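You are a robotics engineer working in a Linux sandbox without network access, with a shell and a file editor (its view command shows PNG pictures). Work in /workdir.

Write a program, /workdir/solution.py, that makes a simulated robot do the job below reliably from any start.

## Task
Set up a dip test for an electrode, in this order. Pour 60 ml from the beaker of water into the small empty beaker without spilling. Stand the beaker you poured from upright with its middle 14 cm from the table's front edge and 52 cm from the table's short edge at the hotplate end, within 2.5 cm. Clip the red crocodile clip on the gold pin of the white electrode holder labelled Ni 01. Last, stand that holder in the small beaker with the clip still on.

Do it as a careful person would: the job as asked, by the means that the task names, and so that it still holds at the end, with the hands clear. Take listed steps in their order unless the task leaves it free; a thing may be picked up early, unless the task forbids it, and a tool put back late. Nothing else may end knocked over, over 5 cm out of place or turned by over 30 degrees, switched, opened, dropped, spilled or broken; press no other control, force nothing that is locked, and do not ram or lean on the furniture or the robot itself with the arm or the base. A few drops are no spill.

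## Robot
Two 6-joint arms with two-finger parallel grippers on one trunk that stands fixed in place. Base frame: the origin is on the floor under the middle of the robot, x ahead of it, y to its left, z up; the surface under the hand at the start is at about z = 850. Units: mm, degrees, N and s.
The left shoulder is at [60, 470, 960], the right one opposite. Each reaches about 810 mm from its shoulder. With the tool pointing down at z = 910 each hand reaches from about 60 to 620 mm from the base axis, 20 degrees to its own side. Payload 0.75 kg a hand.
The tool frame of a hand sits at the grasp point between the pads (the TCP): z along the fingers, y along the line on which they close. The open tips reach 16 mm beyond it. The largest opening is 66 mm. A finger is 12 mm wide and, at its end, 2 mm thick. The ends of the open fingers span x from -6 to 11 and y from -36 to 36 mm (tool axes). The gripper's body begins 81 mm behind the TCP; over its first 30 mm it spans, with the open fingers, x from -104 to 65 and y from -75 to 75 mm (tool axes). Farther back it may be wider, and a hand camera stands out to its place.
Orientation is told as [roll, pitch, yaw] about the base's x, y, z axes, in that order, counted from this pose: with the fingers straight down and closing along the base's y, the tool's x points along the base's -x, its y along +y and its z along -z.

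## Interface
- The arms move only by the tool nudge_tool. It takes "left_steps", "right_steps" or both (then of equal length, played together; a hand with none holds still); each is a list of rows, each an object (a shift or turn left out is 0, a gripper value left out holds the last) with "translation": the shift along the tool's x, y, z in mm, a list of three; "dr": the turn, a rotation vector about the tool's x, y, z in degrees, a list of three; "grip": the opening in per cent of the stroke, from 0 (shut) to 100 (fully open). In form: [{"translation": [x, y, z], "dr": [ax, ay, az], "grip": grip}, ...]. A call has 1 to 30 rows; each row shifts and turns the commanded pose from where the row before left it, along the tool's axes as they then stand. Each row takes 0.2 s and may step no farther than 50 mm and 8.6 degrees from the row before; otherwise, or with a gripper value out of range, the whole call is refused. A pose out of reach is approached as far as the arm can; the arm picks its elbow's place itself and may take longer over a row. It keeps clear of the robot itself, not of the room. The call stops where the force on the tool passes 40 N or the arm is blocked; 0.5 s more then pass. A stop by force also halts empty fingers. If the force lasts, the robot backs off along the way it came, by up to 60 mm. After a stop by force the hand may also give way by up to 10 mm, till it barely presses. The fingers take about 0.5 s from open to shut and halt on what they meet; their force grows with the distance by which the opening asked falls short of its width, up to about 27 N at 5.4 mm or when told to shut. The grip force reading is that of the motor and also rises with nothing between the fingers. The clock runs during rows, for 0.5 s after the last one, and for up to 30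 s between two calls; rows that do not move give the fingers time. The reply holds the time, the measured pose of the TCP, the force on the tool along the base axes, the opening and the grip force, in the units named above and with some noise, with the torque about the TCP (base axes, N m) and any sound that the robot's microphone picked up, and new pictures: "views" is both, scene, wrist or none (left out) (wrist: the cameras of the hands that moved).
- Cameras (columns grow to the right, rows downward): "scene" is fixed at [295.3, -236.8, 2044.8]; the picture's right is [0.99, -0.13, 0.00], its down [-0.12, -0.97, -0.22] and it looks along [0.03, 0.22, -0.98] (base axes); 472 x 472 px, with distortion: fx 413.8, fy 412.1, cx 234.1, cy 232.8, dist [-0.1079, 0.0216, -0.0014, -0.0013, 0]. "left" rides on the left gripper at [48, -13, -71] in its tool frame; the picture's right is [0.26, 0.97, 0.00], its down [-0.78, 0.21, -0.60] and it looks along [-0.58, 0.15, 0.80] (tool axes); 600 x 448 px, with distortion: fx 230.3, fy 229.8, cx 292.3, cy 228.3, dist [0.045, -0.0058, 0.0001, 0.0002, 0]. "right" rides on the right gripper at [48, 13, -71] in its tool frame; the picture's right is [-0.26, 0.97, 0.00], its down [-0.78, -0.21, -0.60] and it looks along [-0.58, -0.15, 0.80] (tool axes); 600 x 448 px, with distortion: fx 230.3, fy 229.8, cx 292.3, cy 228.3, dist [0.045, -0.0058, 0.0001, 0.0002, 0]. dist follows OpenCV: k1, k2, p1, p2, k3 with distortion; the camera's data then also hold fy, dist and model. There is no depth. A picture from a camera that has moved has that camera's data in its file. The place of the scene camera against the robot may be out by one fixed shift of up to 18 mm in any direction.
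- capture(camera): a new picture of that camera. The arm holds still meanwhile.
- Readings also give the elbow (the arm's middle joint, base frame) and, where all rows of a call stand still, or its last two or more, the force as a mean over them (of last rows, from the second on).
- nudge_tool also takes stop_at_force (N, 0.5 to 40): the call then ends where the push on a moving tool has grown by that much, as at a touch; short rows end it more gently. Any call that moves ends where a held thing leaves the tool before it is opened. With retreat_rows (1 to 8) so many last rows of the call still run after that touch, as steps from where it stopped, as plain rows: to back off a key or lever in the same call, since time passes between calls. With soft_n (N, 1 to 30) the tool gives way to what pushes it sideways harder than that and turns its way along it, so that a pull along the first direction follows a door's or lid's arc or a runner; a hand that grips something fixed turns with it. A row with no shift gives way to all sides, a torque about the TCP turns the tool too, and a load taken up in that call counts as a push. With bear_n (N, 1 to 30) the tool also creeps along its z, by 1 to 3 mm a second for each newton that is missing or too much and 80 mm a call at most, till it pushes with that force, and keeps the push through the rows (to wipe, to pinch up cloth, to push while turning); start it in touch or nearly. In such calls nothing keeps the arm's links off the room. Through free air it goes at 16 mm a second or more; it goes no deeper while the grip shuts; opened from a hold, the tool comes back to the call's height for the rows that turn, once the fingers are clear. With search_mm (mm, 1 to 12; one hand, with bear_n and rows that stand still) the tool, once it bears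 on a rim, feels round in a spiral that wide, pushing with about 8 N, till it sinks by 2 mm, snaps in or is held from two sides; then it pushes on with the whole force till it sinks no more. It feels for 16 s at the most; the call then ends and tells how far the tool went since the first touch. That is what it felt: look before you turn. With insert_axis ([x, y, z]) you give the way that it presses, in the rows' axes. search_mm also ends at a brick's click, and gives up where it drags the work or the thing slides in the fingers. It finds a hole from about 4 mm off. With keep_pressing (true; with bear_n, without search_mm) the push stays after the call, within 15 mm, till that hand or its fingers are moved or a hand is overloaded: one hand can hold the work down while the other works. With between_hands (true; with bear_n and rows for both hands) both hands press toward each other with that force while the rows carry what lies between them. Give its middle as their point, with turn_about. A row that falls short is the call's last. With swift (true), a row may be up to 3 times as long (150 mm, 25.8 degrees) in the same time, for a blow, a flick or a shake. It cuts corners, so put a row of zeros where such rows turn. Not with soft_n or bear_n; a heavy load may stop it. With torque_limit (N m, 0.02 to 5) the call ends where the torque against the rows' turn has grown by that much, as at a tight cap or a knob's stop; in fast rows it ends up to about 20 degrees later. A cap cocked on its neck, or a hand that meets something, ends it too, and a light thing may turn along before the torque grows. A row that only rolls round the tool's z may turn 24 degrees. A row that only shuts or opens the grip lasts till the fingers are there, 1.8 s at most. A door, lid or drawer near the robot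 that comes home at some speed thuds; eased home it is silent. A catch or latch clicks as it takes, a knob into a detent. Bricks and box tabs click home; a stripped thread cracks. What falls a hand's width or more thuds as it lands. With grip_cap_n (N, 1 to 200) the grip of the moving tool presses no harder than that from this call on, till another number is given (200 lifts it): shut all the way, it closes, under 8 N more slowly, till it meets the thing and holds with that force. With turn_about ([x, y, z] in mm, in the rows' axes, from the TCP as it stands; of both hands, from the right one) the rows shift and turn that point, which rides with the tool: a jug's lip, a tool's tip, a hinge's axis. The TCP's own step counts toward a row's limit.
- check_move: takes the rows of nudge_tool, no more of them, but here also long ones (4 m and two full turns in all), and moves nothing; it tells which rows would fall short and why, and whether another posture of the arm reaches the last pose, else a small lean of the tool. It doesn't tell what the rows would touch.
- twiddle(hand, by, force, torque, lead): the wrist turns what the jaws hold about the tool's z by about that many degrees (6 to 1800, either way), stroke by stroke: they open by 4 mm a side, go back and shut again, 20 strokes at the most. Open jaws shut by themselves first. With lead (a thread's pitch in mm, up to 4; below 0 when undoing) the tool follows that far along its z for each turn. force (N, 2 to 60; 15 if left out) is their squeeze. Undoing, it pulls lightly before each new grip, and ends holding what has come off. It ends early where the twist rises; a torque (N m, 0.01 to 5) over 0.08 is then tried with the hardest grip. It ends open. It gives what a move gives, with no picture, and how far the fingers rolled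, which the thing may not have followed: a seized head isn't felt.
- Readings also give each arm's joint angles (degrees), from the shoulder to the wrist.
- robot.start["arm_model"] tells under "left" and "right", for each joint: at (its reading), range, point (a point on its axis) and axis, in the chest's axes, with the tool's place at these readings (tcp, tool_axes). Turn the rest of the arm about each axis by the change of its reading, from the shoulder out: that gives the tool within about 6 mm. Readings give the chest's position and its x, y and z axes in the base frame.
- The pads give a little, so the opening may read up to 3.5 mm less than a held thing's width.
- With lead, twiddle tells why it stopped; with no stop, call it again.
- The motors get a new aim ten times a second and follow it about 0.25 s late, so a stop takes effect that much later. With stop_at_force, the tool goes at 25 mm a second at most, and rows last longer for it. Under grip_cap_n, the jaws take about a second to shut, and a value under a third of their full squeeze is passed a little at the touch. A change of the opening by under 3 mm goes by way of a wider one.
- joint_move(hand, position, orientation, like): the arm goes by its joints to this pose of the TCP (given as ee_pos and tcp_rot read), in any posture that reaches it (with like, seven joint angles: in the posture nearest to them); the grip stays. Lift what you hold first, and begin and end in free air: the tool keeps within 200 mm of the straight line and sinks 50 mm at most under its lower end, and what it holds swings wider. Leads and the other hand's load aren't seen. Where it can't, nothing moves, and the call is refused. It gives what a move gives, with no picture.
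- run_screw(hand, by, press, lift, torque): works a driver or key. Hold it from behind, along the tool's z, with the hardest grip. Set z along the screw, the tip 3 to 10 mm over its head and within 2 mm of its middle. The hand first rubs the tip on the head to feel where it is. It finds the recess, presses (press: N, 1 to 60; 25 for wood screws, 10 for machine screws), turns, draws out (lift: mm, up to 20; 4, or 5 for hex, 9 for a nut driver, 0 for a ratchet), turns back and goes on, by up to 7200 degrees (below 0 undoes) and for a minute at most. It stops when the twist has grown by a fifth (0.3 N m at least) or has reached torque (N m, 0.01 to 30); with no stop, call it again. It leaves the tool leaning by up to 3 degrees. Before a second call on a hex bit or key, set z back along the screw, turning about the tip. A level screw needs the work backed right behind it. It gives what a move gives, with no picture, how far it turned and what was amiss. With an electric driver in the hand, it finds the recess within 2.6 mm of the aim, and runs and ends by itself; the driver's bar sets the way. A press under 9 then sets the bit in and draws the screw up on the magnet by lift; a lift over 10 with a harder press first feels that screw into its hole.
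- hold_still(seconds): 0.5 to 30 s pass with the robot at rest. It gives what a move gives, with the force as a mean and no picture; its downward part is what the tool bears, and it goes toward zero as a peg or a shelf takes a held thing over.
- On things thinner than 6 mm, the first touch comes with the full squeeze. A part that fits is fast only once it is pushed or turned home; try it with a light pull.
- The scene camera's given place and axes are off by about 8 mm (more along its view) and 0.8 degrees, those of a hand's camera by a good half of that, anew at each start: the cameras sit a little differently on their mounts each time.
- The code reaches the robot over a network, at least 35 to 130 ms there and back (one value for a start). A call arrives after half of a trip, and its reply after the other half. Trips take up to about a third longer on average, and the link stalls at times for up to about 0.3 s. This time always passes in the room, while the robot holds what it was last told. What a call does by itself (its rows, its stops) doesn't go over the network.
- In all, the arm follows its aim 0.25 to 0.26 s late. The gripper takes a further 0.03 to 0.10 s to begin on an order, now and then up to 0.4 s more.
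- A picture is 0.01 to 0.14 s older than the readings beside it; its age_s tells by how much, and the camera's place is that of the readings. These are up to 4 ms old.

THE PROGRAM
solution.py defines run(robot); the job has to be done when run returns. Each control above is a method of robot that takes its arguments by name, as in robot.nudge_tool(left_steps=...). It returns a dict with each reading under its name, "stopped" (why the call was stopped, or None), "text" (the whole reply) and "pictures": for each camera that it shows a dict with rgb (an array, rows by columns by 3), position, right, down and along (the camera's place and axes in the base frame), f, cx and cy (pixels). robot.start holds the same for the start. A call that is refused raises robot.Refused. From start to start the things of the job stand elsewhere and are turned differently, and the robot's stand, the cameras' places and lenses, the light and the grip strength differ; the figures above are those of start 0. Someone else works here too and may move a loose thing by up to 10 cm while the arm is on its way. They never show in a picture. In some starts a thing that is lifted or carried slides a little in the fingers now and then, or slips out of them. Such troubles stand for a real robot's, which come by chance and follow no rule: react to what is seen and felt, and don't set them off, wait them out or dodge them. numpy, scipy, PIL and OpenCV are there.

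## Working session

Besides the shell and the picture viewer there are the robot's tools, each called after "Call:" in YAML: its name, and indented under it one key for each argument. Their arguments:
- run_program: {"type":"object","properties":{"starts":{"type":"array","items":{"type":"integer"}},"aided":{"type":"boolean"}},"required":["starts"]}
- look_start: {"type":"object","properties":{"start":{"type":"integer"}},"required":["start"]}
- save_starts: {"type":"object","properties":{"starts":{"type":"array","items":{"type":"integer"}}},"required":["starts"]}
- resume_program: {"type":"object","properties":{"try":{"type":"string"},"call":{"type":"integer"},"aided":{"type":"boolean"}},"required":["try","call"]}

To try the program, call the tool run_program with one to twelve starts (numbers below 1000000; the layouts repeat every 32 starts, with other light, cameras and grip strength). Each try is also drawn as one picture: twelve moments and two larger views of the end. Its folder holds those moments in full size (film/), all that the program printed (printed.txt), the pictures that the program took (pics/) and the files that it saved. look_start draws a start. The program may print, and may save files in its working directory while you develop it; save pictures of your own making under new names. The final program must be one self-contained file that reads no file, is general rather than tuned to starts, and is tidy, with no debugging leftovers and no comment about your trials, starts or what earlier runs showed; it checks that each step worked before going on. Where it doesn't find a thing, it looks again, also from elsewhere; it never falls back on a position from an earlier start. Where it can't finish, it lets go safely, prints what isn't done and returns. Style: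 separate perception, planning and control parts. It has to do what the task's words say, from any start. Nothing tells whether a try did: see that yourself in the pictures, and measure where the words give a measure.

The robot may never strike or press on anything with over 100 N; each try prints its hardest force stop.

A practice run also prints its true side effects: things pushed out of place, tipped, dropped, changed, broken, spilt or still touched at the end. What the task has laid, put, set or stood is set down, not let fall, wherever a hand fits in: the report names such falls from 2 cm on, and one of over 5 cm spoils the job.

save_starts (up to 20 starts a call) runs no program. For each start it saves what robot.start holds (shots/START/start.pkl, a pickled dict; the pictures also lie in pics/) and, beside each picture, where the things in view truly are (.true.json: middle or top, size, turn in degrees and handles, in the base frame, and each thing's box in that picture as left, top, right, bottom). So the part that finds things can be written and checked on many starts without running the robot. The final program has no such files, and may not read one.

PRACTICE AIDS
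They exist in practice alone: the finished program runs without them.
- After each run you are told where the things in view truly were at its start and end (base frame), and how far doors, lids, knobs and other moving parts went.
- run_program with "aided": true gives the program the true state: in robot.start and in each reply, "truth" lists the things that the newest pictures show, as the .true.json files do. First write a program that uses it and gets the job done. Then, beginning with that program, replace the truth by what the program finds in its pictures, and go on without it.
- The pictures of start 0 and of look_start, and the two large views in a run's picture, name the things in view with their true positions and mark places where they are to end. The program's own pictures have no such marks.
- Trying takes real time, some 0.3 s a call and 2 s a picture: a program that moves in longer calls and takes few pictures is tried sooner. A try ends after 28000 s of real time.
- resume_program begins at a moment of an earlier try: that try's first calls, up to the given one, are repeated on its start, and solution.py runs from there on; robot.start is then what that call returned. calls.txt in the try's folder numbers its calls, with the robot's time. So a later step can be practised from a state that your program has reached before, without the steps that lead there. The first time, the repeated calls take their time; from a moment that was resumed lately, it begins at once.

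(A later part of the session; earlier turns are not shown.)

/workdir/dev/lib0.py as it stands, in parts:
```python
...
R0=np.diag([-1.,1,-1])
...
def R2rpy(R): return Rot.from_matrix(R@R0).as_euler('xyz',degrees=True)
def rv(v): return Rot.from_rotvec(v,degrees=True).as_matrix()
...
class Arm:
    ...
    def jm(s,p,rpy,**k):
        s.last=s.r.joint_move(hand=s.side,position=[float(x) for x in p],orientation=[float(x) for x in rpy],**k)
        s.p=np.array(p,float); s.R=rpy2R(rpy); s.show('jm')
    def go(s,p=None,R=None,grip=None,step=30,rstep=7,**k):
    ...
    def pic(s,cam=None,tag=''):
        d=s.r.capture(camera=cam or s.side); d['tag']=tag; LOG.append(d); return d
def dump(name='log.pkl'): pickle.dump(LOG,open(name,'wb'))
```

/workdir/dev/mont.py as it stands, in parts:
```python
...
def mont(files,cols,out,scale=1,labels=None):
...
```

View /workdir/view/a.png

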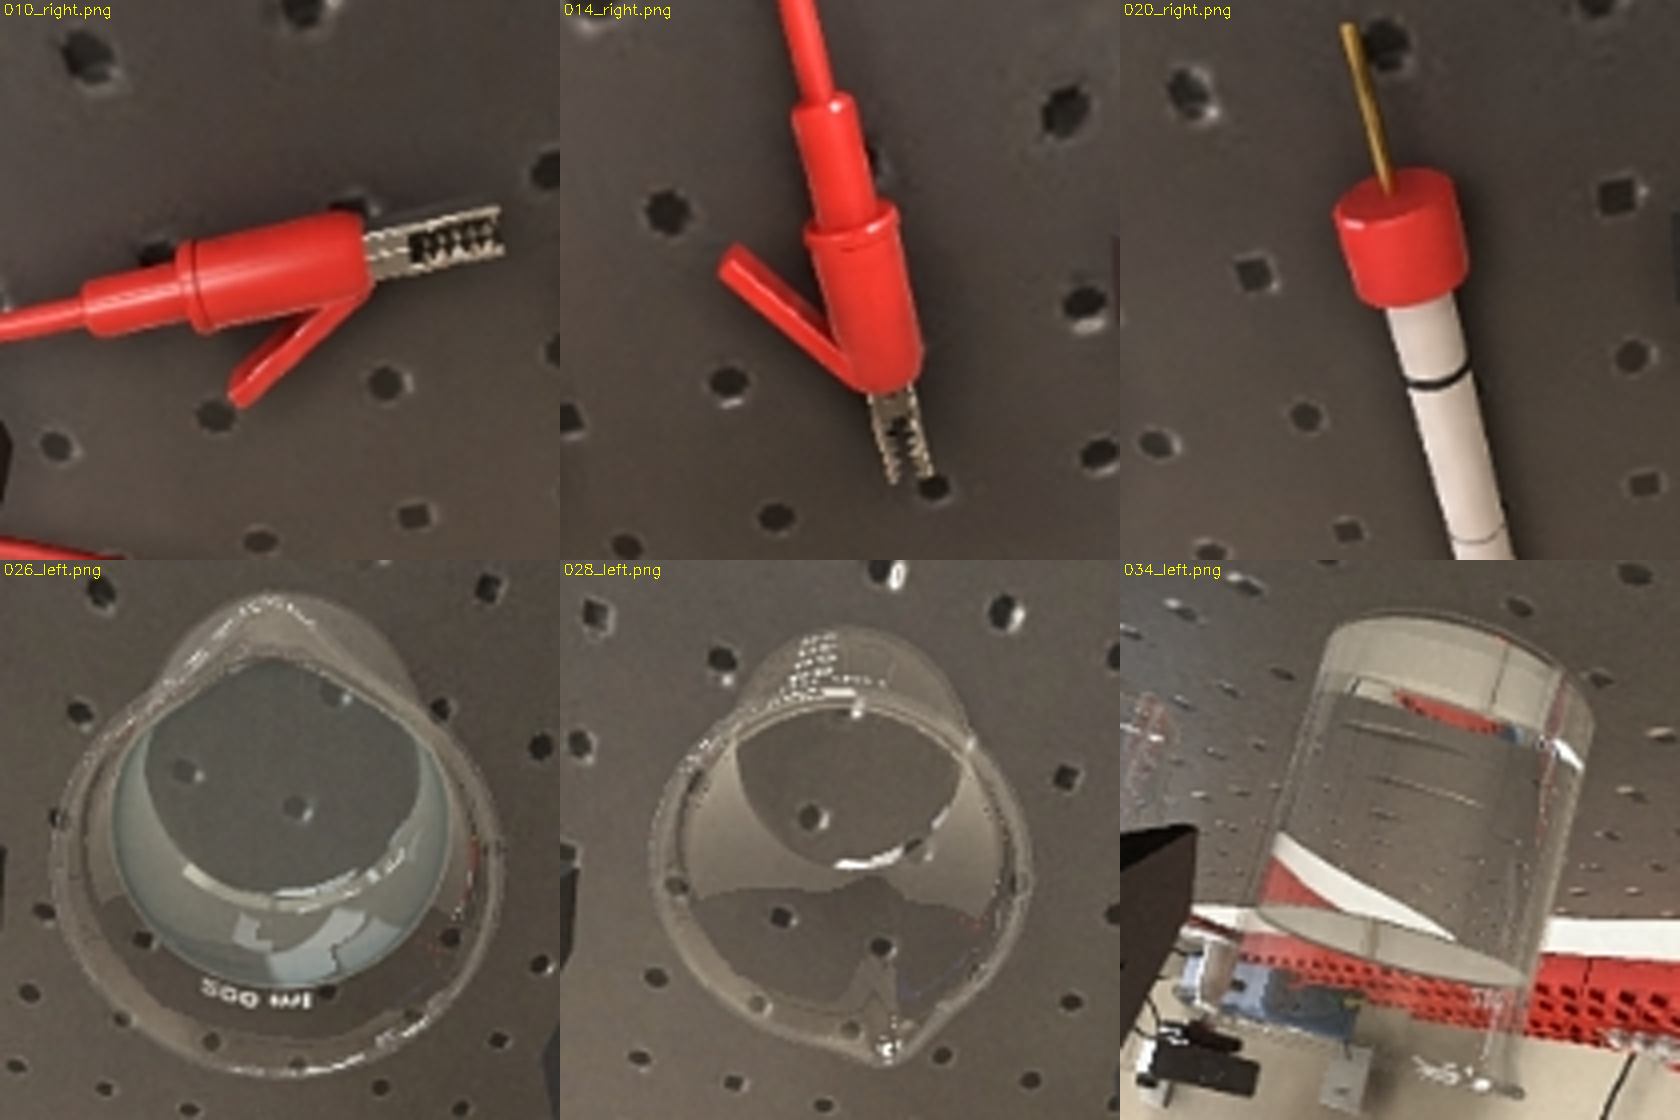

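```bash
cd /workdir; cat > dev/vis.py <<'E'
import numpy as np, cv2, math
from scipy.spatial.transform import Rotation
from scipy import ndimage
TABLE_Z = 850.0
HOLE_PITCH = 25.0

def rotation(vector_deg):
    return Rotation.from_rotvec(vector_deg, degrees=True).as_matrix()

def rotation_vector(matrix):
    return Rotation.from_matrix(matrix).as_rotvec(degrees=True)

class View:
    """A picture with its lens and the camera's pose."""

    def __init__(self, picture):
        self.rgb = np.ascontiguousarray(picture["rgb"])
        self.pos = np.array(picture["position"], float)
        axes = np.column_stack([picture["right"], picture["down"], picture["along"]])
        self.rot = Rotation.from_matrix(axes).as_matrix()
        self.focal = np.array([picture["f"], picture.get("fy", picture["f"])], float)
        self.centre = np.array([picture["cx"], picture["cy"]], float)
        self.dist = np.array(picture.get("dist", np.zeros(5)), float)
        self.grey = cv2.cvtColor(self.rgb, cv2.COLOR_RGB2GRAY).astype(np.float32)

    def pixels_of(self, local):
        """Pixels of points in the camera's own frame; far outside where unseen."""
        depth = np.maximum(local[..., 2], 1e-6)
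        x, y = local[..., 0] / depth, local[..., 1] / depth
        r2 = x * x + y * y
        hidden = r2 > 3.2
        r2 = np.minimum(r2, 3.2)
        k1, k2, p1, p2, k3 = self.dist
        gain = 1 + r2 * (k1 + r2 * (k2 + r2 * k3))
        bent = np.stack([x * gain + 2 * p1 * x * y + p2 * (r2 + 2 * x * x),
                         y * gain + p1 * (r2 + 2 * y * y) + 2 * p2 * x * y], -1)
        return np.where(hidden[..., None], -1000.0, bent * self.focal + self.centre)

    def project(self, points):
        return self.pixels_of((np.asarray(points, float) - self.pos) @ self.rot)

    def local_rays(self, pixels):
        matrix = np.array([[self.focal[0], 0, self.centre[0]], [0, self.focal[1], self.centre[1]], [0, 0, 1]])
        flat = cv2.undistortPointsIter(np.asarray(pixels, float).reshape(-1, 1, 2), matrix, self.dist,
                                       None, None, (cv2.TERM_CRITERIA_COUNT, 20, 0))[:, 0]
        return np.column_stack([flat, np.ones(len(flat))])

    def on_level(self, pixels, z):
        """Where the rays through these pixels meet the level plane at height z."""
        rays = self.local_rays(pixels) @ self.rot.T
        return self.pos + rays * ((z - self.pos[2]) / rays[:, 2])[:, None]

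    def inside(self, pixels, margin=2):
        h, w = self.grey.shape
        return ((pixels[..., 0] > margin) & (pixels[..., 0] < w - 1 - margin)
                & (pixels[..., 1] > margin) & (pixels[..., 1] < h - 1 - margin))

    def sample(self, image, points):
        """Values of an image at a 2-d array of points, and which of them are in view."""
        pixels = self.project(points).astype(np.float32)
        values = cv2.remap(image, pixels[..., 0], pixels[..., 1], cv2.INTER_LINEAR, borderMode=cv2.BORDER_REPLICATE)
        return values, self.inside(pixels)

def level_grid(centre, half, step, z):
    """Points of a square, level patch: rows along x, columns along y."""
    ticks = np.arange(-half, half + step / 2, step)
    x, y = np.meshgrid(centre[0] + ticks, centre[1] + ticks, indexing="ij")
    return np.stack([x, y, np.full_like(x, z)], -1)

def find_holes(view):
    """Pixels of the dark dots that look like the table's holes, and their contrast."""
    height = view.pos[2] - TABLE_Z
    step = 1.0
    patch = level_grid(view.pos, min(max(2.6 * height, 200), 380), step, TABLE_Z)
    top, seen = view.sample(cv2.GaussianBlur(view.grey, (0, 0), 0.6), patch)
    ground = cv2.medianBlur(np.clip(top, 0, 255).astype(np.uint8), 15).astype(np.float32)
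    dark = cv2.GaussianBlur(np.clip((ground - top) / (ground + 8), 0, 1), (0, 0), 1.5)
    around = cv2.blur(dark, (17, 17))
    peak = (dark == cv2.dilate(dark, np.ones((13, 13)))) & (dark > 0.07) & (dark > 3.2 * around)
    peak &= cv2.erode(seen.astype(np.uint8), np.ones((11, 11)), borderValue=0).astype(bool)
    rows, cols = np.nonzero(peak)
    offsets = np.arange(-4, 5)
    windows = dark[rows[:, None, None] + offsets[:, None], cols[:, None, None] + offsets]
    weights = np.maximum(windows - 0.5 * dark[rows, cols][:, None, None], 0)
    total = weights.sum((1, 2))
    points = patch[rows, cols]
    points[:, 0] += step * (weights.sum(2) @ offsets) / total
    points[:, 1] += step * (weights.sum(1) @ offsets) / total
    return view.project(points), dark[rows, cols]

def fit_pose(rays, nodes, pos, rot, prior, rounds=3):
    """Camera pose that puts the rays on these table points, loosely tied to a prior pose."""
    for _ in range(rounds):
        world = rays @ rot.T
        reach = (TABLE_Z - pos[2]) / world[:, 2]
        arm = world * reach[:, None]
        miss = pos[:2] + arm[:, :2] - nodes
        slide = np.zeros((len(rays), 2, 3))
        slide[:, 0, 0] = slide[:, 1, 1] = 1
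        slide[:, :, 2] = -world[:, :2] / world[:, 2:]
        turn = np.stack([np.cross(axis, arm) for axis in np.eye(3)], -1)
        jac = np.concatenate([slide, slide @ turn], 2)
        sigma = 0.4 + (arm ** 2).sum(1) / abs(arm[:, 2]) / 600
        weight = 1 / sigma / np.sqrt(1 + (miss ** 2).sum(1) / (1.5 * sigma) ** 2)
        tie = np.array([0.01, 0.01, 0.1, 12, 12, 12])
        off = np.concatenate([pos - prior[0], np.radians(rotation_vector(rot @ prior[1].T))])
        a = np.vstack([(jac * weight[:, None, None]).reshape(-1, 6), np.diag(tie)])
        b = np.concatenate([(miss * weight[:, None]).ravel(), off * tie])
        change = -np.linalg.lstsq(a, b, rcond=None)[0]
        pos, rot = pos + change[:3], rotation(np.degrees(change[3:])) @ rot
    return pos, rot

def grow_lattice(rays, seed, pos, rot):
    """Match the dots to the lattice outward from one of them, which becomes its origin."""
    def on_table():
        world = rays @ rot.T
        return pos[:2] + world[:, :2] * ((TABLE_Z - pos[2]) / np.minimum(world[:, 2], -1e-3))[:, None]
    pos = pos - np.append(on_table()[seed], 0)
    prior = (pos, rot)
    for radius, slack in ((42, 5.5), (62, 4.5), (90, 4), (130, 3.5), (200, 3), (400, 3), (400, 2.5)):
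        spots = on_table()
        nodes = np.round(spots / HOLE_PITCH) * HOLE_PITCH
        good = (np.linalg.norm(spots - nodes, axis=1) < slack) & (np.linalg.norm(spots, axis=1) < radius)
        if good.sum() < 4:
            return 0, pos, rot, None
        pos, rot = fit_pose(rays[good], nodes[good], pos, rot, prior, 2)
    tight = np.linalg.norm(on_table() - nodes, axis=1) < 1.5
    return int(tight.sum()), pos, rot, nodes[good]

def lattice_pose(view):
    """The camera's pose over the hole lattice, up to whole steps: (count, pos, rot, nodes)."""
    pixels, contrast = find_holes(view)
    if len(pixels) < 8:
        return 0, view.pos, view.rot, None
    rays = view.local_rays(pixels)
    spots = view.on_level(pixels, TABLE_Z)[:, :2]
    gaps = abs(spots[:, None] - spots[None])
    neighbours = ((abs(gaps.max(2) - HOLE_PITCH) < 4.5) & ((gaps.min(2) < 4.5) | (abs(gaps.min(2) - HOLE_PITCH) < 4.5))).sum(1)
    order = np.argsort(-(neighbours + contrast))[:6]
    return max((grow_lattice(rays, seed, view.pos, view.rot) for seed in order), key=lambda fit: fit[0])
E
cat > dev/util.py <<'E'
import json,cv2,numpy as np,sys
np.set_printoptions(precision=2,suppress=True,linewidth=170)
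def loadpic(f):
    p=json.load(open(f.replace('.png','.json'))); p['rgb']=cv2.imread(f)[:,:,::-1].copy(); return p
E
cat > dev/t1.py <<'E'
import sys,glob,time; sys.path.insert(0,'dev')
from vis import *; from util import *; from mont import mont
ims=[]
for f in sorted(glob.glob(sys.argv[1])):
    if 'scene' in f: continue
    v=View(loadpic(f)); t=time.time()
    px,c=find_holes(v)
    n,pos,rot,nodes=lattice_pose(v)
    d=pos-v.pos; d[:2]=(d[:2]+12.5)%25-12.5
    print(f[-26:],len(px),n,'dpos',d,'drot',rotation_vector(rot@v.rot.T),'%.2f'%(time.time()-t))
    im=v.rgb[:,:,::-1].copy()
    for p in px: cv2.circle(im,(int(p[0]),int(p[1])),4,(0,255,255),1)
    if nodes is not None:
        v.pos,v.rot=pos,rot
        for p in v.project(np.c_[nodes,np.full(len(nodes),850)]): cv2.circle(im,(int(round(p[0])),int(round(p[1]))),1,(0,255,0),-1)
    ims.append(im)
mont(ims[-6:],3,'view/a.png')
E
python3 dev/t1.py 'runs/004_start0/pics/*.png'
```

```text
4_start0/pics/000_left.png 355 320 dpos [ 6.8  12.32  8.74] drot [-1.13  0.43  3.12] 0.20
_start0/pics/000_right.png 336 304 dpos [10.91 -8.16  0.47] drot [-1.65 -1.12 -0.01] 0.14
_start0/pics/005_right.png 331 304 dpos [10.61 -8.37  0.25] drot [-1.67 -1.15 -0.02] 0.13
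_start0/pics/007_right.png 157 91 dpos [10.04 -9.14  2.  ] drot [-1.96 -0.42  0.85] 0.11
_start0/pics/010_right.png 108 71 dpos [10.27 -9.08  1.78] drot [-1.98 -0.31  0.89] 0.07
_start0/pics/012_right.png 132 106 dpos [11.41 11.99  4.61] drot [-2.18 -0.16  0.83] 0.09
_start0/pics/014_right.png 108 90 dpos [11.42 11.98  4.76] drot [-2.18 -0.13  0.93] 0.08
_start0/pics/018_right.png 208 155 dpos [10.87 -9.89  1.04] drot [-1.78 -0.83  0.84] 0.12
_start0/pics/020_right.png 144 112 dpos [ 10.34 -10.09   1.41] drot [-1.77 -0.79  1.02] 0.08
_start0/pics/022_right.png 177 135 dpos [10.29 -9.54  0.76] drot [-1.82 -0.78  0.76] 0.12
4_start0/pics/026_left.png 256 179 dpos [ 6.71 11.34  8.14] drot [-1.09  0.26  3.32] 0.13
4_start0/pics/028_left.png 222 166 dpos [ 7.04 11.58  8.81] drot [-1.15  0.45  3.14] 0.12
4_start0/pics/032_left.png 129 99 dpos [ 6.14 -6.87  0.84] drot [-2.12  1.73  2.87] 0.11
4_start0/pics/034_left.png 63 58 dpos [ 6.33 -6.73 -0.17] drot [-2.01  1.73  2.87] 0.05
```

View /workdir/view/a.png

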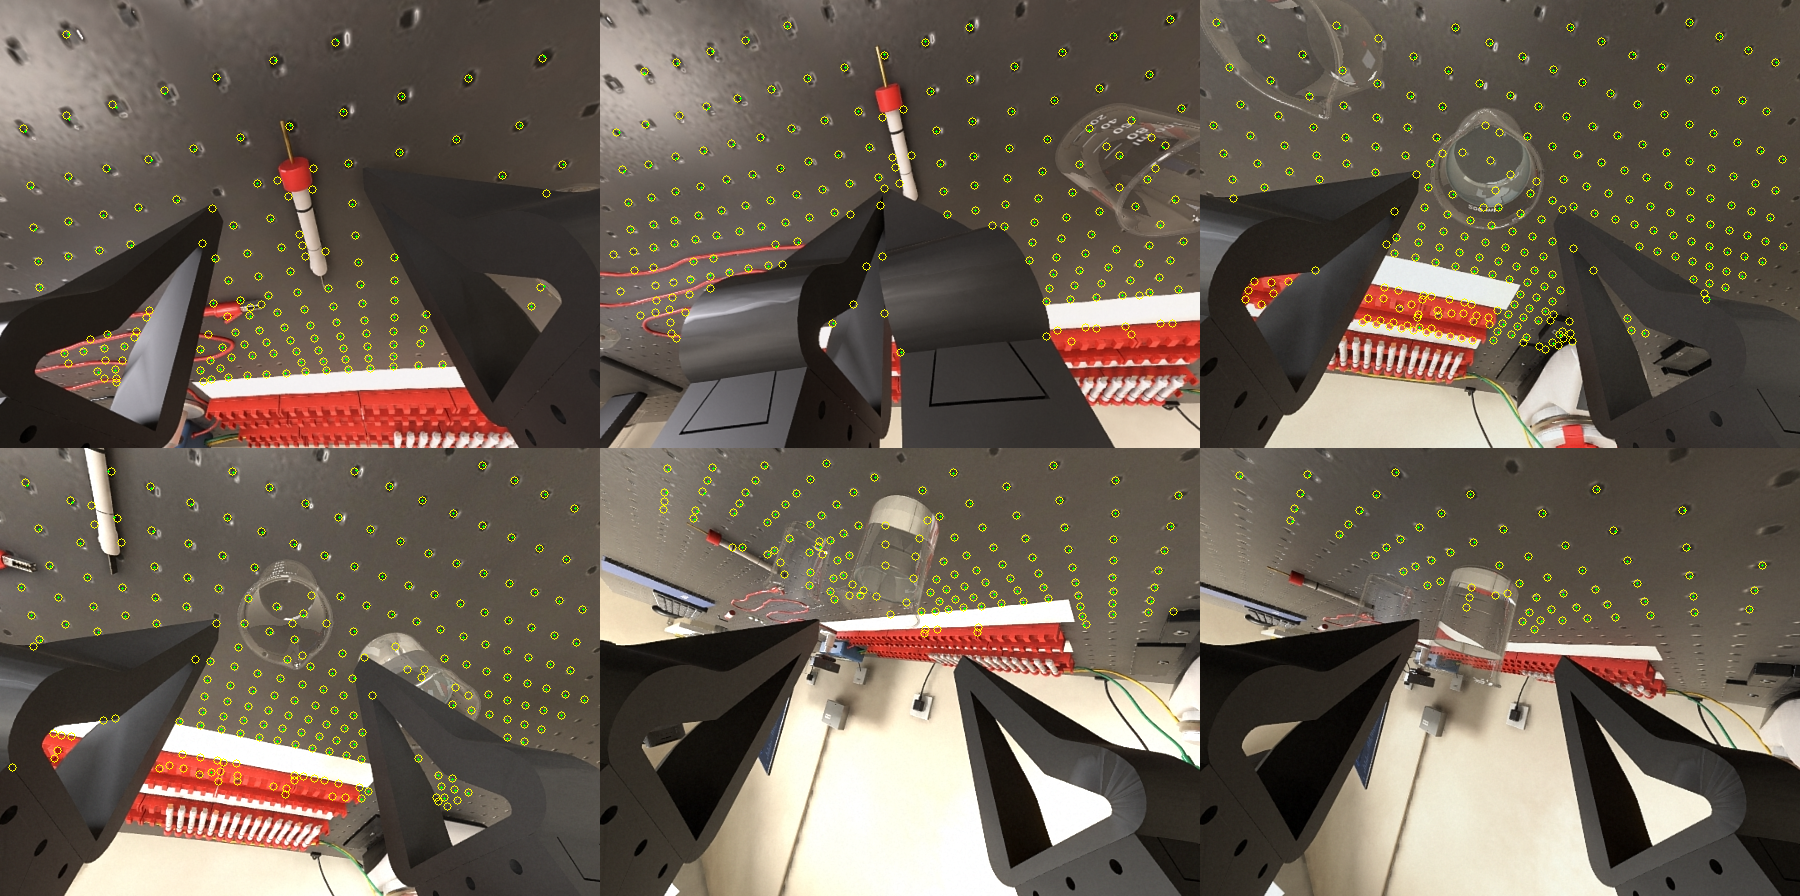

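```bash
cd /workdir; cat > dev/t2.py <<'E'
import sys,glob,time; sys.path.insert(0,'dev')
from vis import *; from util import *; from mont import mont
import pickle
D={'left':[],'right':[]}
for s in range(40):
  o=''
  for h in D:
    v=View(loadpic(f'shots/{s}/pics/000_{h}.png'))
    n,pos,rot,nodes=lattice_pose(v)
    d=pos-v.pos; d[:2]=(d[:2])%25
    r=rotation_vector(rot@v.rot.T)
    D[h].append([n,*d,*r])
    o+=f' {h} {n} {d.round(0)} {r.round(1)}'
  if s<14: print(s,o)
for h in D:
    a=np.array(D[h]); a=a[a[:,0]>50]
    z=np.exp(2j*np.pi*a[:,1:3]/25).mean(0)
    print(h,len(a),'min n',a[:,0].min(),'phase',np.angle(z)*25/2/np.pi%25,'sd',np.sqrt(-2*np.log(abs(z)))*25/2/np.pi,'mean',a[:,3:].mean(0),'sd',a[:,3:].std(0),'max',abs(a[:,3:]).max(0))
E
python3 dev/t2.py
```

```text
0  left 320 [ 7. 12.  9.] [-1.1  0.4  3.1] right 304 [11. 17.  0.] [-1.7 -1.1 -0. ]
1  left 244 [11. 12. -0.] [ 0.2 -1.7 -0.8] right 203 [ 6. 16. -1.] [ 0.6 -0.7 -0. ]
2  left 110 [19. 17. -2.] [-1.7 -0.6 -0.4] right 225 [ 4. 17. -7.] [-1.3 -4.9  2.5]
3  left 256 [ 11.  12. -11.] [-1.5 -0.6 -4.5] right 201 [ 13.  22. -10.] [-1.2 -3.4 -2.8]
4  left 282 [16.  9. -3.] [ 0.5 -3.3  1.2] right 211 [ 9. 21.  4.] [-0.5 -2.3 -2.2]
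5  left 261 [20. 14. -3.] [ 2.1 -2.2 -2. ] right 266 [22. 14. -3.] [-1.6  2.5 -1.2]
6  left 63 [ 7. 12.  7.] [ 4.7  0.9 -1.4] right 182 [12. 21. -3.] [ 0.3 -1.8 -1. ]
7  left 236 [18. 15. -8.] [-0.3  0.7  0.2] right 287 [ 16.  15. -11.] [-1.8 -0.8 -0.8]
8  left 246 [12.  9.  1.] [-2.1  0.6 -0.2] right 281 [9. 9. 2.] [-1.2 -0.7  2.6]
9  left 178 [19. 18.  8.] [-2.9  2.8  1.2] right 245 [21. 12. -1.] [-2.   0.3 -1.5]
10  left 128 [12. 12. -2.] [ 0.7 -0.9  1. ] right 169 [14. 10. -5.] [ 0.9  1.  -1.4]
11  left 275 [ 12.  10. -12.] [-2.1 -1.8 -2.7] right 223 [ 7. 18.  5.] [ 2.3  0.8 -4.9]
12  left 146 [ 20.  16. -10.] [ 0.5  0.3 -1.2] right 202 [ 7. 20.  2.] [ 0.1 -1.7  4.8]
13  left 228 [23. 19.  2.] [1.3 2.  2.5] right 234 [11.  8. -3.] [0.1 0.6 4.3]
left 40 min n 63.0 phase [13.87 13.41] sd [5.09 4.72] mean [-1.62 -0.03 -0.3  -0.08] sd [5.36 1.95 1.85 2.49] max [12.36  4.65  5.75  5.7 ]
right 40 min n 146.0 phase [12.81 15.64] sd [4.77 6.01] mean [-1.29 -0.08 -0.31 -0.42] sd [4.94 1.69 2.14 2.37] max [12.67  5.    4.87  5.58]
```

```bash
cd /workdir; cat > dev/kin.py <<'E'
import numpy as np
from scipy.spatial.transform import Rotation
TOOL_DOWN = np.diag([-1.0, 1.0, -1.0])

def from_rpy(rpy):
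    return Rotation.from_euler("xyz", rpy, degrees=True).as_matrix() @ TOOL_DOWN

def to_rpy(matrix):
    return Rotation.from_matrix(matrix @ TOOL_DOWN).as_euler("xyz", degrees=True)

def rotation(vector_deg):
    return cv2.Rodrigues(np.radians(np.asarray(vector_deg, float)))[0]

def rotation_vector(matrix):
    return Rotation.from_matrix(matrix).as_rotvec(degrees=True)

class Chain:
    """Kinematics of one arm, in the base frame."""

    def __init__(self, start, side):
        model = start["arm_model"][side]
        self.used = [i for i, axis in enumerate(model["axis"]) if np.linalg.norm(axis) > 0.5]
        chest, chest_rot = np.array(start["chest position"]), np.array(start["chest axes"]).T
        axes = np.array(model["axis"])[self.used] @ chest_rot.T
        self.axes = axes / np.linalg.norm(axes, axis=1, keepdims=True)
        self.points = np.array(model["point"])[self.used] @ chest_rot.T + chest
        self.home = np.array(model["at"])[self.used]
        self.range = np.array(model["range"])[self.used]
        self.tcp = chest_rot @ model["tcp"] + chest
        self.tool = Rotation.from_matrix(chest_rot @ np.array(model["tool_axes"]).T).as_matrix()

    def forward(self, q):
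        """Tool position, tool rotation, and each joint's point and axis."""
        rot, shift = np.eye(3), np.zeros(3)
        points, axes = np.empty((6, 3)), np.empty((6, 3))
        for i, (axis, point) in enumerate(zip(self.axes, self.points)):
            points[i], axes[i] = rot @ point + shift, rot @ axis
            rot = rot @ rotation(axis * (q[i] - self.home[i]))
            shift = points[i] - rot @ point
        return rot @ self.tcp + shift, rot @ self.tool, points, axes

    def inverse(self, pos, rot, q):
        """The joint angles next to q that give this pose, and how far they miss it."""
        q = np.array(q, float)
        for _ in range(40):
            at, turned, points, axes = self.forward(q)
            miss = np.concatenate([pos - at, 3 * rotation_vector(rot @ turned.T)])
            if np.linalg.norm(miss) < 0.01:
                break
            jac = np.vstack([np.radians(np.cross(axes, at - points)).T, 3 * axes.T])
            change = np.linalg.solve(jac.T @ jac + 0.01 * np.eye(6), jac.T @ miss)
            q = np.clip(q + change * min(1, 15 / abs(change).max()), *self.range.T)
        return q, float(np.linalg.norm(miss))
import cv2
E
cat > dev/e2.py <<'E'
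def run(robot):
    REC=[]
    A={h:Arm(robot,h) for h in ['left','right']}
    for h in A: A[h].show=lambda t:None
    def rec(a,tag,pic=False):
        d={k:v for k,v in a.last.items() if k.startswith(a.side) or k in('t','stopped')}
        r=dict(tag=tag,side=a.side,p=a.p.copy(),R=a.R.copy(),d=d)
        if pic: r['pic']=robot.capture(camera=a.side)['pictures'][a.side]
        REC.append(r)
    rng=np.random.default_rng(1)
    A['right'].jm([300,-400,1100],[0,0,0])
    for h,sg in (('left',1),('right',-1)):
        a=A[h]; ch=Chain(robot.start,h)
        a.jm([420,100*sg,1020],[0,-20,-20*sg]); rec(a,'jm',True)
        q0,_=ch.inverse(a.p,a.R,np.array(a.last[h+'_joint angles'])[ch.used])
        if h=='left':
          for j in range(6):
            for dq in [0.5,1,1.5,2,3,4,3.5,3,2.5,2,1,0,-1,-2,-3,-4,-3.5,-3,-2,-1,0]:
                q=q0.copy(); q[j]+=dq; p,Rm,_,_=ch.forward(q); a.go(p,Rm); rec(a,f'j{j}')
          for k in range(4): a.last=robot.hold_still(seconds=1.0); rec(a,'hold')
        for k in range(22):
            p=[rng.uniform(330,540),sg*rng.uniform(0,250),rng.uniform(1010,1080)]
            Rm=rv([0,0,rng.uniform(-70,20)*sg])@rv([0,-rng.uniform(0,55),0])@R0@rv([0,0,rng.uniform(-70,70)])
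            try: a.jm(p,R2rpy(Rm))
            except robot.Refused as e: print(e); continue
            rec(a,'cal',True)
        a.jm([300,400*sg,1100],[0,0,0])
    pickle.dump((robot.start['arm_model'],robot.start['chest position'],robot.start['chest axes'],REC),open('rec.pkl','wb'))
E
cat dev/lib0.py dev/kin.py dev/e2.py > solution.py
```

```text
(no output)
```

Call:
run_program:
  starts: [0,3]
  aided: true

```text
start 0: the program ran to its end; ended at 180 s after 220 calls; force stops 0; side effects: none; picture: runs/005_start0/film.png
truly, at the start (base frame, mm): rinse beaker middle [454.0, 157.0, 892.0], turned -161.0 degrees; small beaker middle [422.0, 42.0, 886.0], turned 31.0 degrees; optical table front edge top [325.0, 80.0, 850.0], turned -90.0 degrees; red crocodile clip middle [471.0, -171.0, 855.0], turned 0.0 degrees; electrode holder middle [391.0, -90.0, 856.0], turned -90.0 degrees
truly, at the end (base frame, mm): rinse beaker middle [454.0, 157.0, 892.0], turned -161.0 degrees; small beaker middle [422.0, 42.0, 886.0], turned 31.0 degrees; optical table front edge top [325.0, 80.0, 850.0], turned -90.0 degrees; red crocodile clip middle [471.0, -171.0, 855.0], turned 0.0 degrees; electrode holder middle [391.0, -90.0, 856.0], turned -90.0 degrees; notebook middle [330.0, -645.0, 856.0], turned -94.0 degrees; red lead middle [545.0, -362.0, 852.0]; medium stir bar middle [534.0, -585.0, 858.0], turned -96.0 degrees; long stir bar middle [550.0, -585.0, 858.0], turned -88.0 degrees; glass dish middle [550.0, -585.0, 856.0], turned -90.0 degrees; short stir bar middle [566.0, -585.0, 858.0], turned -80.0 degrees; marker pen middle [495.0, -700.0, 859.0], turned -84.0 degrees; webcam middle [689.0, -348.0, 909.0], turned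 -90.0 degrees; stirring speed knob middle [711.0, 407.0, 922.0], turned to 0.0 degrees (shut 0.0, open 280.0); heat knob middle [711.0, 453.0, 922.0], turned to 0.0 degrees (shut 0.0, open 280.0)
truly, parts that move: stirring speed knob turns from 0 (shut) to 280 (open) degrees: 0 at the start, 0 to 0 on the way, 0 at the end; heat knob turns from 0 (shut) to 280 (open) degrees: 0 at the start, 0 to 0 on the way, 0 at the end; potentiostat power button slides from 0 (shut) to 2 (open) mm: -0 at the start, -0 to -0 on the way, -0 at the end; potentiostat run button slides from 0 (shut) to 2 (open) mm: -0 at the start, -0 to -0 on the way, -0 at the end
it found no way there; nothing moved
it found no way there; nothing moved
it found no way there; nothing moved
it found no way there; nothing moved
it found no way there; nothing moved

start 3: the program ran to its end; ended at 183 s after 220 calls; force stops 0; side effects: none; picture: runs/005_start3/film.png
truly, at the start (base frame, mm): rinse beaker middle [444.0, 252.0, 892.0], turned 39.0 degrees; small beaker middle [343.0, 26.0, 886.0], turned 62.0 degrees; optical table front edge top [325.0, 80.0, 850.0], turned -90.0 degrees; red crocodile clip middle [471.0, -171.0, 855.0], turned 0.0 degrees; electrode holder middle [391.0, -90.0, 856.0], turned -90.0 degrees
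truly, at the end (base frame, mm): rinse beaker middle [444.0, 252.0, 892.0], turned 39.0 degrees; small beaker middle [343.0, 26.0, 886.0], turned 62.0 degrees; optical table front edge top [325.0, 80.0, 850.0], turned -90.0 degrees; red crocodile clip middle [471.0, -171.0, 855.0], turned 0.0 degrees; electrode holder middle [391.0, -90.0, 856.0], turned -90.0 degrees; red lead middle [545.0, -362.0, 852.0]; notebook middle [330.0, -645.0, 856.0], turned -94.0 degrees; medium stir bar middle [534.0, -585.0, 858.0], turned -96.0 degrees; long stir bar middle [550.0, -585.0, 858.0], turned -88.0 degrees; glass dish middle [550.0, -585.0, 856.0], turned -90.0 degrees; short stir bar middle [566.0, -585.0, 858.0], turned -80.0 degrees; marker pen middle [495.0, -700.0, 859.0], turned -84.0 degrees; webcam middle [689.0, -348.0, 909.0], turned -90.0 degrees; stirring speed knob middle [711.0, 407.0, 922.0], turned to 0.0 degrees (shut 0.0, open 280.0); heat knob middle [711.0, 453.0, 922.0], turned to 0.0 degrees (shut 0.0, open 280.0)
truly, parts that move: stirring speed knob turns from 0 (shut) to 280 (open) degrees: 0 at the start, 0 to 0 on the way, 0 at the end; heat knob turns from 0 (shut) to 280 (open) degrees: 0 at the start, 0 to 0 on the way, 0 at the end; potentiostat power button slides from 0 (shut) to 2 (open) mm: -0 at the start, -0 to -0 on the way, -0 at the end; potentiostat run button slides from 0 (shut) to 2 (open) mm: -0 at the start, -0 to -0 on the way, -0 at the end
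it found no way there; nothing moved
it found no way there; nothing moved
it found no way there; nothing moved
it found no way there; nothing moved
it found no way there; nothing moved
```

```bash
cd /workdir; cat > dev/t3.py <<'E'
import sys,pickle; sys.path.insert(0,'dev')
from kin import *; from util import *
for run in ['005_start0','005_start3']:
  am,cp,ca,REC=pickle.load(open(f'runs/{run}/rec.pkl','rb'))
  st={'arm_model':am,'chest position':cp,'chest axes':ca}
  ch=Chain(st,'left'); out={}
  for r in REC:
    if r['side']!='left': continue
    d=r['d']; q=np.array(d['left_joint angles'])[ch.used]
    qm,_=ch.inverse(np.array(d['left_ee_pos']),from_rpy(d['left_tcp_rot']),q)
    qc,_=ch.inverse(r['p'],r['R'],q)
    if r['tag']=='jm': q0=qc; print('jm',qm-qc, qm-q)
    elif r['tag'][0]=='j':
        j=int(r['tag'][1]); out.setdefault(j,[]).append((qc[j]-q0[j],qm[j]-q0[j]))
    elif run=='005_start0': print(r['tag'],q,qm-qc,(qm-q).round(1))
  for j in out:
    a=np.array(out[j]); 
    if j==0: print('cmd',' '.join('%5.1f'%x for x in a[:,0]))
    print(' j%d'%j,' '.join('%5.2f'%x for x in a[:,1]))
E
python3 dev/t3.py
```

```text
jm [0.15 0.21 0.   0.42 0.36 0.03] [-0.04 -0.04  0.01  0.01  0.07  0.11]
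hold [ 49.4  20.3  74.  -10.3  69.6  31.5] [-0.03  0.81  0.57 -0.1  -0.18  0.04] [ 0.1 -0.   0.1 -0.1  0.   0.1]
hold [ 49.4  20.3  74.1 -10.3  69.6  31.5] [-0.05  0.82  0.6  -0.09 -0.22  0.03] [ 0.1 -0.   0.  -0.1 -0.   0.1]
hold [ 49.4  20.3  74.1 -10.3  69.6  31.5] [-0.07  0.85  0.55 -0.03 -0.12 -0.02] [ 0.  -0.  -0.  -0.   0.1  0.1]
hold [ 49.4  20.3  74.1 -10.3  69.6  31.5] [-0.07  0.82  0.63 -0.04 -0.17 -0.  ] [ 0.  -0.   0.  -0.1  0.   0.1]
cal [ 37.8  11.6  87.1 -13.8  73.1  66. ] [ 0.1   2.15 -0.19  0.41 -0.17 -0.67] [-0.  -0.1  0.2  0.  -0.1  0. ]
cal [ 32.1  21.5  73.6  28.1  54.2 -50.8] [ 0.15  0.16  1.13 -0.19  0.08  0.21] [ 0.  -0.1  0.1  0.  -0.  -0.1]
cal [39.1 12.  83.2 -1.  79.3 23.6] [-0.27  2.    0.14  0.3  -0.45 -0.23] [ 0.  -0.   0.  -0.  -0.   0.1]
cal [ 53.7  12.7  78.   -4.6  64.6 -56.7] [-0.15  0.36  0.57 -0.06  0.7   0.47] [ 0.   0.   0.1 -0.  -0.1  0. ]
cal [ 30.9  40.1  33.1   1.9  99.2 -79.7] [ 0.19  0.16  1.2  -0.26 -0.34 -0.03] [-0.   0.1 -0.1  0.   0.1 -0. ]
cal [ 58.6  37.3  46.5 -28.4  81.4   0.1] [-0.14  2.63  0.11  0.31  0.24 -0.16] [-0.  -0.1  0.1  0.  -0.1 -0.1]
cal [ 45.9  -3.3 106.3  14.6  46.1 -75.2] [ 0.21  1.84 -0.11 -0.28  0.3   0.08] [-0.   0.1  0.   0.   0.  -0.1]
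cal [ 49.7  25.1  58.9 -12.2  71.5  -8.8] [-0.19 -0.09  1.6   0.2  -0.76 -0.21] [-0.   0.   0.  -0.  -0.1  0. ]
cal [45.4  5.1 87.2 -7.8 82.2  4.1] [ 0.23  2.11 -0.33 -0.16 -0.1  -0.04] [-0.1 -0.  -0.   0.  -0.  -0. ]
cal [ 70.7  29.2  60.2 -46.8  82.6  84.6] [-0.17  0.39  0.67  0.66  0.05 -0.27] [-0.  -0.1  0.1  0.1 -0.1  0. ]
cal [ 68.2  29.2  63.4 -42.9  70.6 101.2] [ 0.23  1.73  0.09 -0.12  0.38 -0.19] [-0.1 -0.   0.2  0.  -0.2  0. ]
cal [48.1 16.2 70.6 -7.8 91.4 66.9] [ 0.23  2.18 -0.07 -0.35 -0.32  0.35] [ 0.  -0.   0.2  0.  -0.1  0.1]
cal [  31.8   26.2   63.6   23.3   62.7 -100.3] [ 0.22  0.5   0.5  -0.43  0.72  0.35] [-0.1  0.   0.   0.   0.  -0.1]
cal [23.   7.5 94.  24.1 44.   2.9] [ 0.12  2.06  0.04 -0.2   0.16 -0.33] [-0.  -0.   0.   0.  -0.1 -0.1]
cal [ 59.4   1.1 102.8 -33.   59.7  76.7] [-0.41  1.74  0.08  0.67 -0.49 -0.43] [ 0.  -0.1  0.  -0.   0.   0.1]
cal [34.  18.4 70.2  2.3 62.7 36.9] [ 0.39  0.13  1.12 -0.82 -0.16  0.8 ] [-0.  -0.   0.1  0.1 -0.  -0. ]
cal [ 49.7  27.7  64.  -12.3  55.7  28.2] [-0.22  0.54  0.49  0.47  0.89  0.17] [-0.1 -0.  -0.1 -0.   0.1 -0. ]
cal [33.   7.9 86.   1.6 63.4 13.7] [ 0.34  2.26 -0.36 -0.57 -0.12  0.29] [ 0.  -0.1  0.1 -0.1 -0.1  0.1]
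cal [56.5 19.4 72.4 -4.3 72.7  5.3] [-0.29  0.33  0.71  0.25 -0.02  0.39] [-0.  -0.  -0.  -0.   0.   0.1]
cmd   0.5   1.0   1.5   2.0   3.0   4.0   3.5   3.0   2.5   2.0   1.0   0.0  -1.0  -2.0  -3.0  -4.0  -3.5  -3.0  -2.0  -1.0   0.0
 j0  0.23  0.64  1.10  1.72  2.70  3.80  3.60  3.16  2.50  2.03  1.26  0.20 -0.62 -1.84 -2.90 -3.70 -3.48 -3.18 -1.95 -1.06 -0.08
 j1  0.71  1.19  1.68  2.11  3.02  4.31  4.45  4.49  4.42  4.49  3.44  2.44  1.34  0.22 -0.46 -1.38 -1.36 -1.42 -1.42 -0.97 -0.13
 j2  0.72  1.59  1.56  1.95  2.83  3.85  3.96  3.74  3.19  2.76  2.01  0.60 -0.34 -1.11 -1.67 -3.08 -3.30 -2.89 -1.65 -0.93  0.27
 j3  0.29  0.84  1.36  1.76  3.03  3.90  3.90  3.03  2.94  2.12  1.35  0.23 -0.63 -1.45 -2.47 -3.75 -3.49 -3.09 -2.03 -1.38  0.04
 j4  0.66  0.82  1.04  2.07  2.48  3.64  3.80  3.11  2.67  1.86  1.07  0.54 -0.90 -1.40 -2.90 -3.44 -3.60 -3.37 -2.31 -1.36 -0.31
 j5 -0.07  0.69  1.10  1.55  2.59  3.60  3.66  3.33  2.59  2.60  1.01  0.16 -0.96 -1.91 -2.79 -4.07 -3.67 -3.34 -2.35 -1.21 -0.12
jm [ 0.21  0.2  -0.12  0.12  0.32  0.26] [ 0.03  0.03 -0.04  0.   -0.11 -0.07]
cmd   0.5   1.0   1.5   2.0   3.0   4.0   3.5   3.0   2.5   2.0   1.0   0.0  -1.0  -2.0  -3.0  -4.0  -3.5  -3.0  -2.0  -1.0   0.0
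 j0  0.19  0.82  1.42  1.78  2.89  3.99  3.77  3.32  2.83  2.14  1.23  0.18 -0.81 -1.86 -2.77 -3.87 -3.80 -3.27 -2.22 -1.13 -0.17
 j1  0.50  1.09  1.70  2.05  3.20  3.96  4.06  4.04  4.04  4.02  3.61  2.51  1.49  0.87 -0.38 -1.37 -1.46 -1.49 -1.52 -1.11 -0.08
 j2  0.61  1.28  1.68  2.29  3.43  4.15  4.13  3.45  3.36  2.72  1.90  0.71  0.14 -1.00 -2.10 -3.35 -3.11 -2.68 -1.60 -0.62  0.29
 j3  0.24  1.05  1.51  1.83  2.70  3.71  3.71  3.48  2.82  2.25  1.37  0.29 -0.62 -1.74 -2.64 -3.62 -3.62 -3.08 -2.00 -0.97  0.01
 j4  0.21  0.57  1.60  2.03  2.89  4.01  4.04  3.24  2.59  2.57  1.31  0.09 -0.96 -2.11 -3.06 -3.75 -3.90 -3.22 -2.28 -1.30 -0.45
 j5  0.30  0.70  1.27  1.65  2.51  3.57  3.62  3.21  2.95  2.08  1.23  0.56 -0.58 -1.89 -2.61 -3.69 -3.87 -3.21 -2.27 -1.44 -0.23
```

```bash
cd /workdir; cat > dev/t4.py <<'E'
import sys,pickle,os; sys.path.insert(0,'dev')
from vis import *; from kin import *; from util import *
from scipy.optimize import least_squares
if not os.path.exists('dev/cal.pkl'):
  OUT={}
  for run in ['005_start0','005_start3']:
    am,cp,ca,REC=pickle.load(open(f'runs/{run}/rec.pkl','rb'))
    st={'arm_model':am,'chest position':cp,'chest axes':ca}
    for h in ['left','right']:
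      ch=Chain(st,h); L=[]
      for r in REC:
        if r['side']!=h or 'pic' not in r: continue
        d=r['d']; q=np.array(d[h+'_joint angles'])[ch.used]
        qc,_=ch.inverse(r['p'],r['R'],q)
        v=View(r['pic']); n,pos,rot,_=lattice_pose(v)
        L.append(dict(q=q,qc=qc,p=np.array(d[h+'_ee_pos']),R=from_rpy(d[h+'_tcp_rot']),cp=v.pos,cR=v.rot,n=n,pos=pos,rot=rot))
      OUT[run,h]=(ch,L)
  pickle.dump(OUT,open('dev/cal.pkl','wb'))
OUT=pickle.load(open('dev/cal.pkl','rb'))
for (run,h),(ch,L) in OUT.items():
    L=[l for l in L if l['n']>25]
    mp=np.array([l['R'].T@(l['cp']-l['p']) for l in L]); mR=Rotation.from_matrix([l['R'].T@l['cR'] for l in L]).mean().as_matrix()
    print(run,h,len(L),'mount',mp.mean(0),mp.std(0)); mp=mp.mean(0)
    for l in L:
        l['q'],_=ch.inverse(l['cp']-l['cR']@mR.T@mp,l['cR']@mR.T,l['q'])
        p,R,pts,ax=ch.forward(l['q'])
        masses=[((pts[1]+pts[2])/2,1,1),((pts[2]+pts[4])/2,1,2),((pts[4]+p)/2,0.8,4)]
        l['tau']=np.array([sum(m*np.dot(np.cross(c-pts[j],[0,0,-1]),ax[j]) for c,m,k in masses if j<=k) for j in range(6)])/100
    for mode in ['off','off+grav','off+grav+back']:
      def res(x,full=False):
        out=[]
        for l in L:
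            dq=x[:6].copy()
            if 'grav' in mode: dq[1:5]+=x[15:19]*l['tau'][1:5]
            if 'back' in mode: dq+=x[19:25]*(l['q']-l['qc'])
            p,R,_,_=ch.forward(l['q']+dq)
            d=l['pos']-(p+R@(mp+x[6:9]))-x[12:15]-[13,14,0]; d[:2]=(d[:2]+12.5)%25-12.5
            out.append(np.r_[d/0.3,rotation_vector(l['rot']@(R@rotation(x[9:12])@mR).T)/0.08])
        if full: return np.array(out)*[.3,.3,.3,.08,.08,.08]
        return np.r_[np.ravel(out),x[:6]/2,x[6:9]/4,x[9:12]/.5,x[12:15]/[5,5,5],x[15:]/1]
      s=least_squares(res,np.zeros(25),loss='soft_l1',f_scale=2)
      x=s.x; print(' ',mode,'rms',res(x,True).std(0),'\n      dq',x[:6],'mnt',x[6:12],'base',x[12:15],'g',x[15:19],'b',x[19:])
E
python3 dev/t4.py
```

```text
005_start0 left 20 mount [ 47.89 -13.26 -70.85] [0.44 0.4  0.21]
  off rms [0.34 0.46 0.96 0.14 0.14 0.11] 
      dq [-0.26 -0.21 -0.14  1.19 -0.25  2.95] mnt [ 7.27 -0.38 -6.32 -0.1  -0.09 -0.16] base [ 0.41  0.56 -1.18] g [0. 0. 0. 0.] b [0. 0. 0. 0. 0. 0.]
  off+grav rms [0.35 0.44 0.89 0.13 0.14 0.12] 
      dq [-0.26 -0.13 -1.22  1.16 -0.26  2.95] mnt [ 7.27 -0.39 -5.56 -0.11 -0.15 -0.16] base [ 0.17  0.74 -0.13] g [-0.01  0.27  0.35  0.02] b [0. 0. 0. 0. 0. 0.]
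  off+grav+back rms [0.37 0.42 0.89 0.12 0.13 0.11] 
      dq [-0.25 -0.13 -0.94  1.19 -0.23  2.93] mnt [ 7.25 -0.37 -5.66 -0.13 -0.15 -0.16] base [ 0.38  0.72 -0.63] g [-0.01  0.19  0.21  0.11] b [-0.   -0.01  0.01  0.16  0.01  0.17]
005_start0 right 21 mount [ 48.02  12.6  -70.88] [0.27 0.29 0.17]
  off rms [0.53 0.37 0.57 0.08 0.13 0.05] 
      dq [ 0.61  0.03  0.26 -1.91  0.77  0.1 ] mnt [ 2.86  1.87 -3.61 -0.2  -0.05 -0.01] base [2.52 1.36 0.52] g [0. 0. 0. 0.] b [0. 0. 0. 0. 0. 0.]
  off+grav rms [0.56 0.38 0.56 0.08 0.11 0.05] 
      dq [ 0.61 -0.09  0.75 -1.94  0.81  0.1 ] mnt [ 2.88  1.85 -3.66 -0.2  -0.06 -0.01] base [2.75 1.63 0.3 ] g [ 0.01 -0.11  0.26 -0.11] b [0. 0. 0. 0. 0. 0.]
  off+grav+back rms [0.54 0.37 0.55 0.08 0.11 0.05] 
      dq [ 0.6  -0.04  0.97 -1.95  0.79  0.09] mnt [ 2.91  1.84 -3.47 -0.22 -0.08 -0.01] base [2.51 1.69 0.6 ] g [ 0.   -0.17  0.22 -0.11] b [0.07 0.01 0.07 0.1  0.09 0.09]
005_start3 left 20 mount [ 48.17 -13.02 -70.92] [0.4  0.25 0.22]
  off rms [0.44 0.41 0.59 0.09 0.11 0.08] 
      dq [ 0.19  0.45 -0.66  0.02 -1.28 -4.1 ] mnt [-3.37 -0.81 10.29  0.12  0.15  0.2 ] base [-5.97  0.85 -0.03] g [0. 0. 0. 0.] b [0. 0. 0. 0. 0. 0.]
  off+grav rms [0.45 0.41 0.58 0.09 0.11 0.08] 
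      dq [ 0.2   0.42 -1.08  0.02 -1.24 -4.1 ] mnt [-3.38 -0.82 10.2   0.13  0.16  0.2 ] base [-5.89  0.82 -0.21] g [ 0.    0.1  -0.04 -0.19] b [0. 0. 0. 0. 0. 0.]
  off+grav+back rms [0.44 0.41 0.57 0.09 0.1  0.07] 
      dq [ 0.21  0.42 -0.76  0.02 -1.2  -4.11] mnt [-3.36 -0.79 10.14  0.12  0.17  0.2 ] base [-5.71  0.71 -0.64] g [-0.    0.02 -0.06 -0.17] b [-0.05 -0.02  0.01  0.01  0.03  0.09]
005_start3 right 20 mount [ 48.08  12.68 -70.92] [0.28 0.17 0.13]
  off rms [0.39 0.47 0.63 0.1  0.13 0.09] 
      dq [ 0.82  0.02  0.09 -3.49 -0.61  2.25] mnt [-1.21 -0.85  4.63  0.05 -0.32  0.13] base [-3.58  4.98 -1.  ] g [0. 0. 0. 0.] b [0. 0. 0. 0. 0. 0.]
  off+grav rms [0.45 0.41 0.57 0.09 0.12 0.08] 
      dq [ 0.82 -0.35  0.72 -3.52 -0.55  2.24] mnt [-1.12 -0.89  4.56  0.05 -0.32  0.13] base [-3.09  5.56 -1.49] g [ 0.03 -0.12  0.2  -0.18] b [0. 0. 0. 0. 0. 0.]
  off+grav+back rms [0.41 0.39 0.57 0.09 0.1  0.07] 
      dq [ 0.8  -0.26  0.97 -3.53 -0.55  2.21] mnt [-1.08 -0.86  4.67  0.04 -0.31  0.13] base [-3.3   5.59 -1.46] g [ 0.02 -0.2   0.05 -0.3 ] b [0.12 0.01 0.09 0.18 0.13 0.1 ]
```

```bash
cd /workdir; cat > dev/e3.py <<'E'
def run(robot):
    A={h:Arm(robot,h) for h in ['left','right']}
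    for h in A: A[h].show=lambda t:None
    for h,sg in (('left',1),('right',-1)):
        a=A[h]
        a.jm([480,330*sg,1150],[0,-85,-15*sg])
        for g in (100,70,40,15,0):
            a.go(grip=g); a.go(grip=g); d=a.pic(); print(h,g,a.last[h+'_grip_width'])
E
cat dev/lib0.py dev/kin.py dev/e3.py > solution.py
```

```text
(no output)
```

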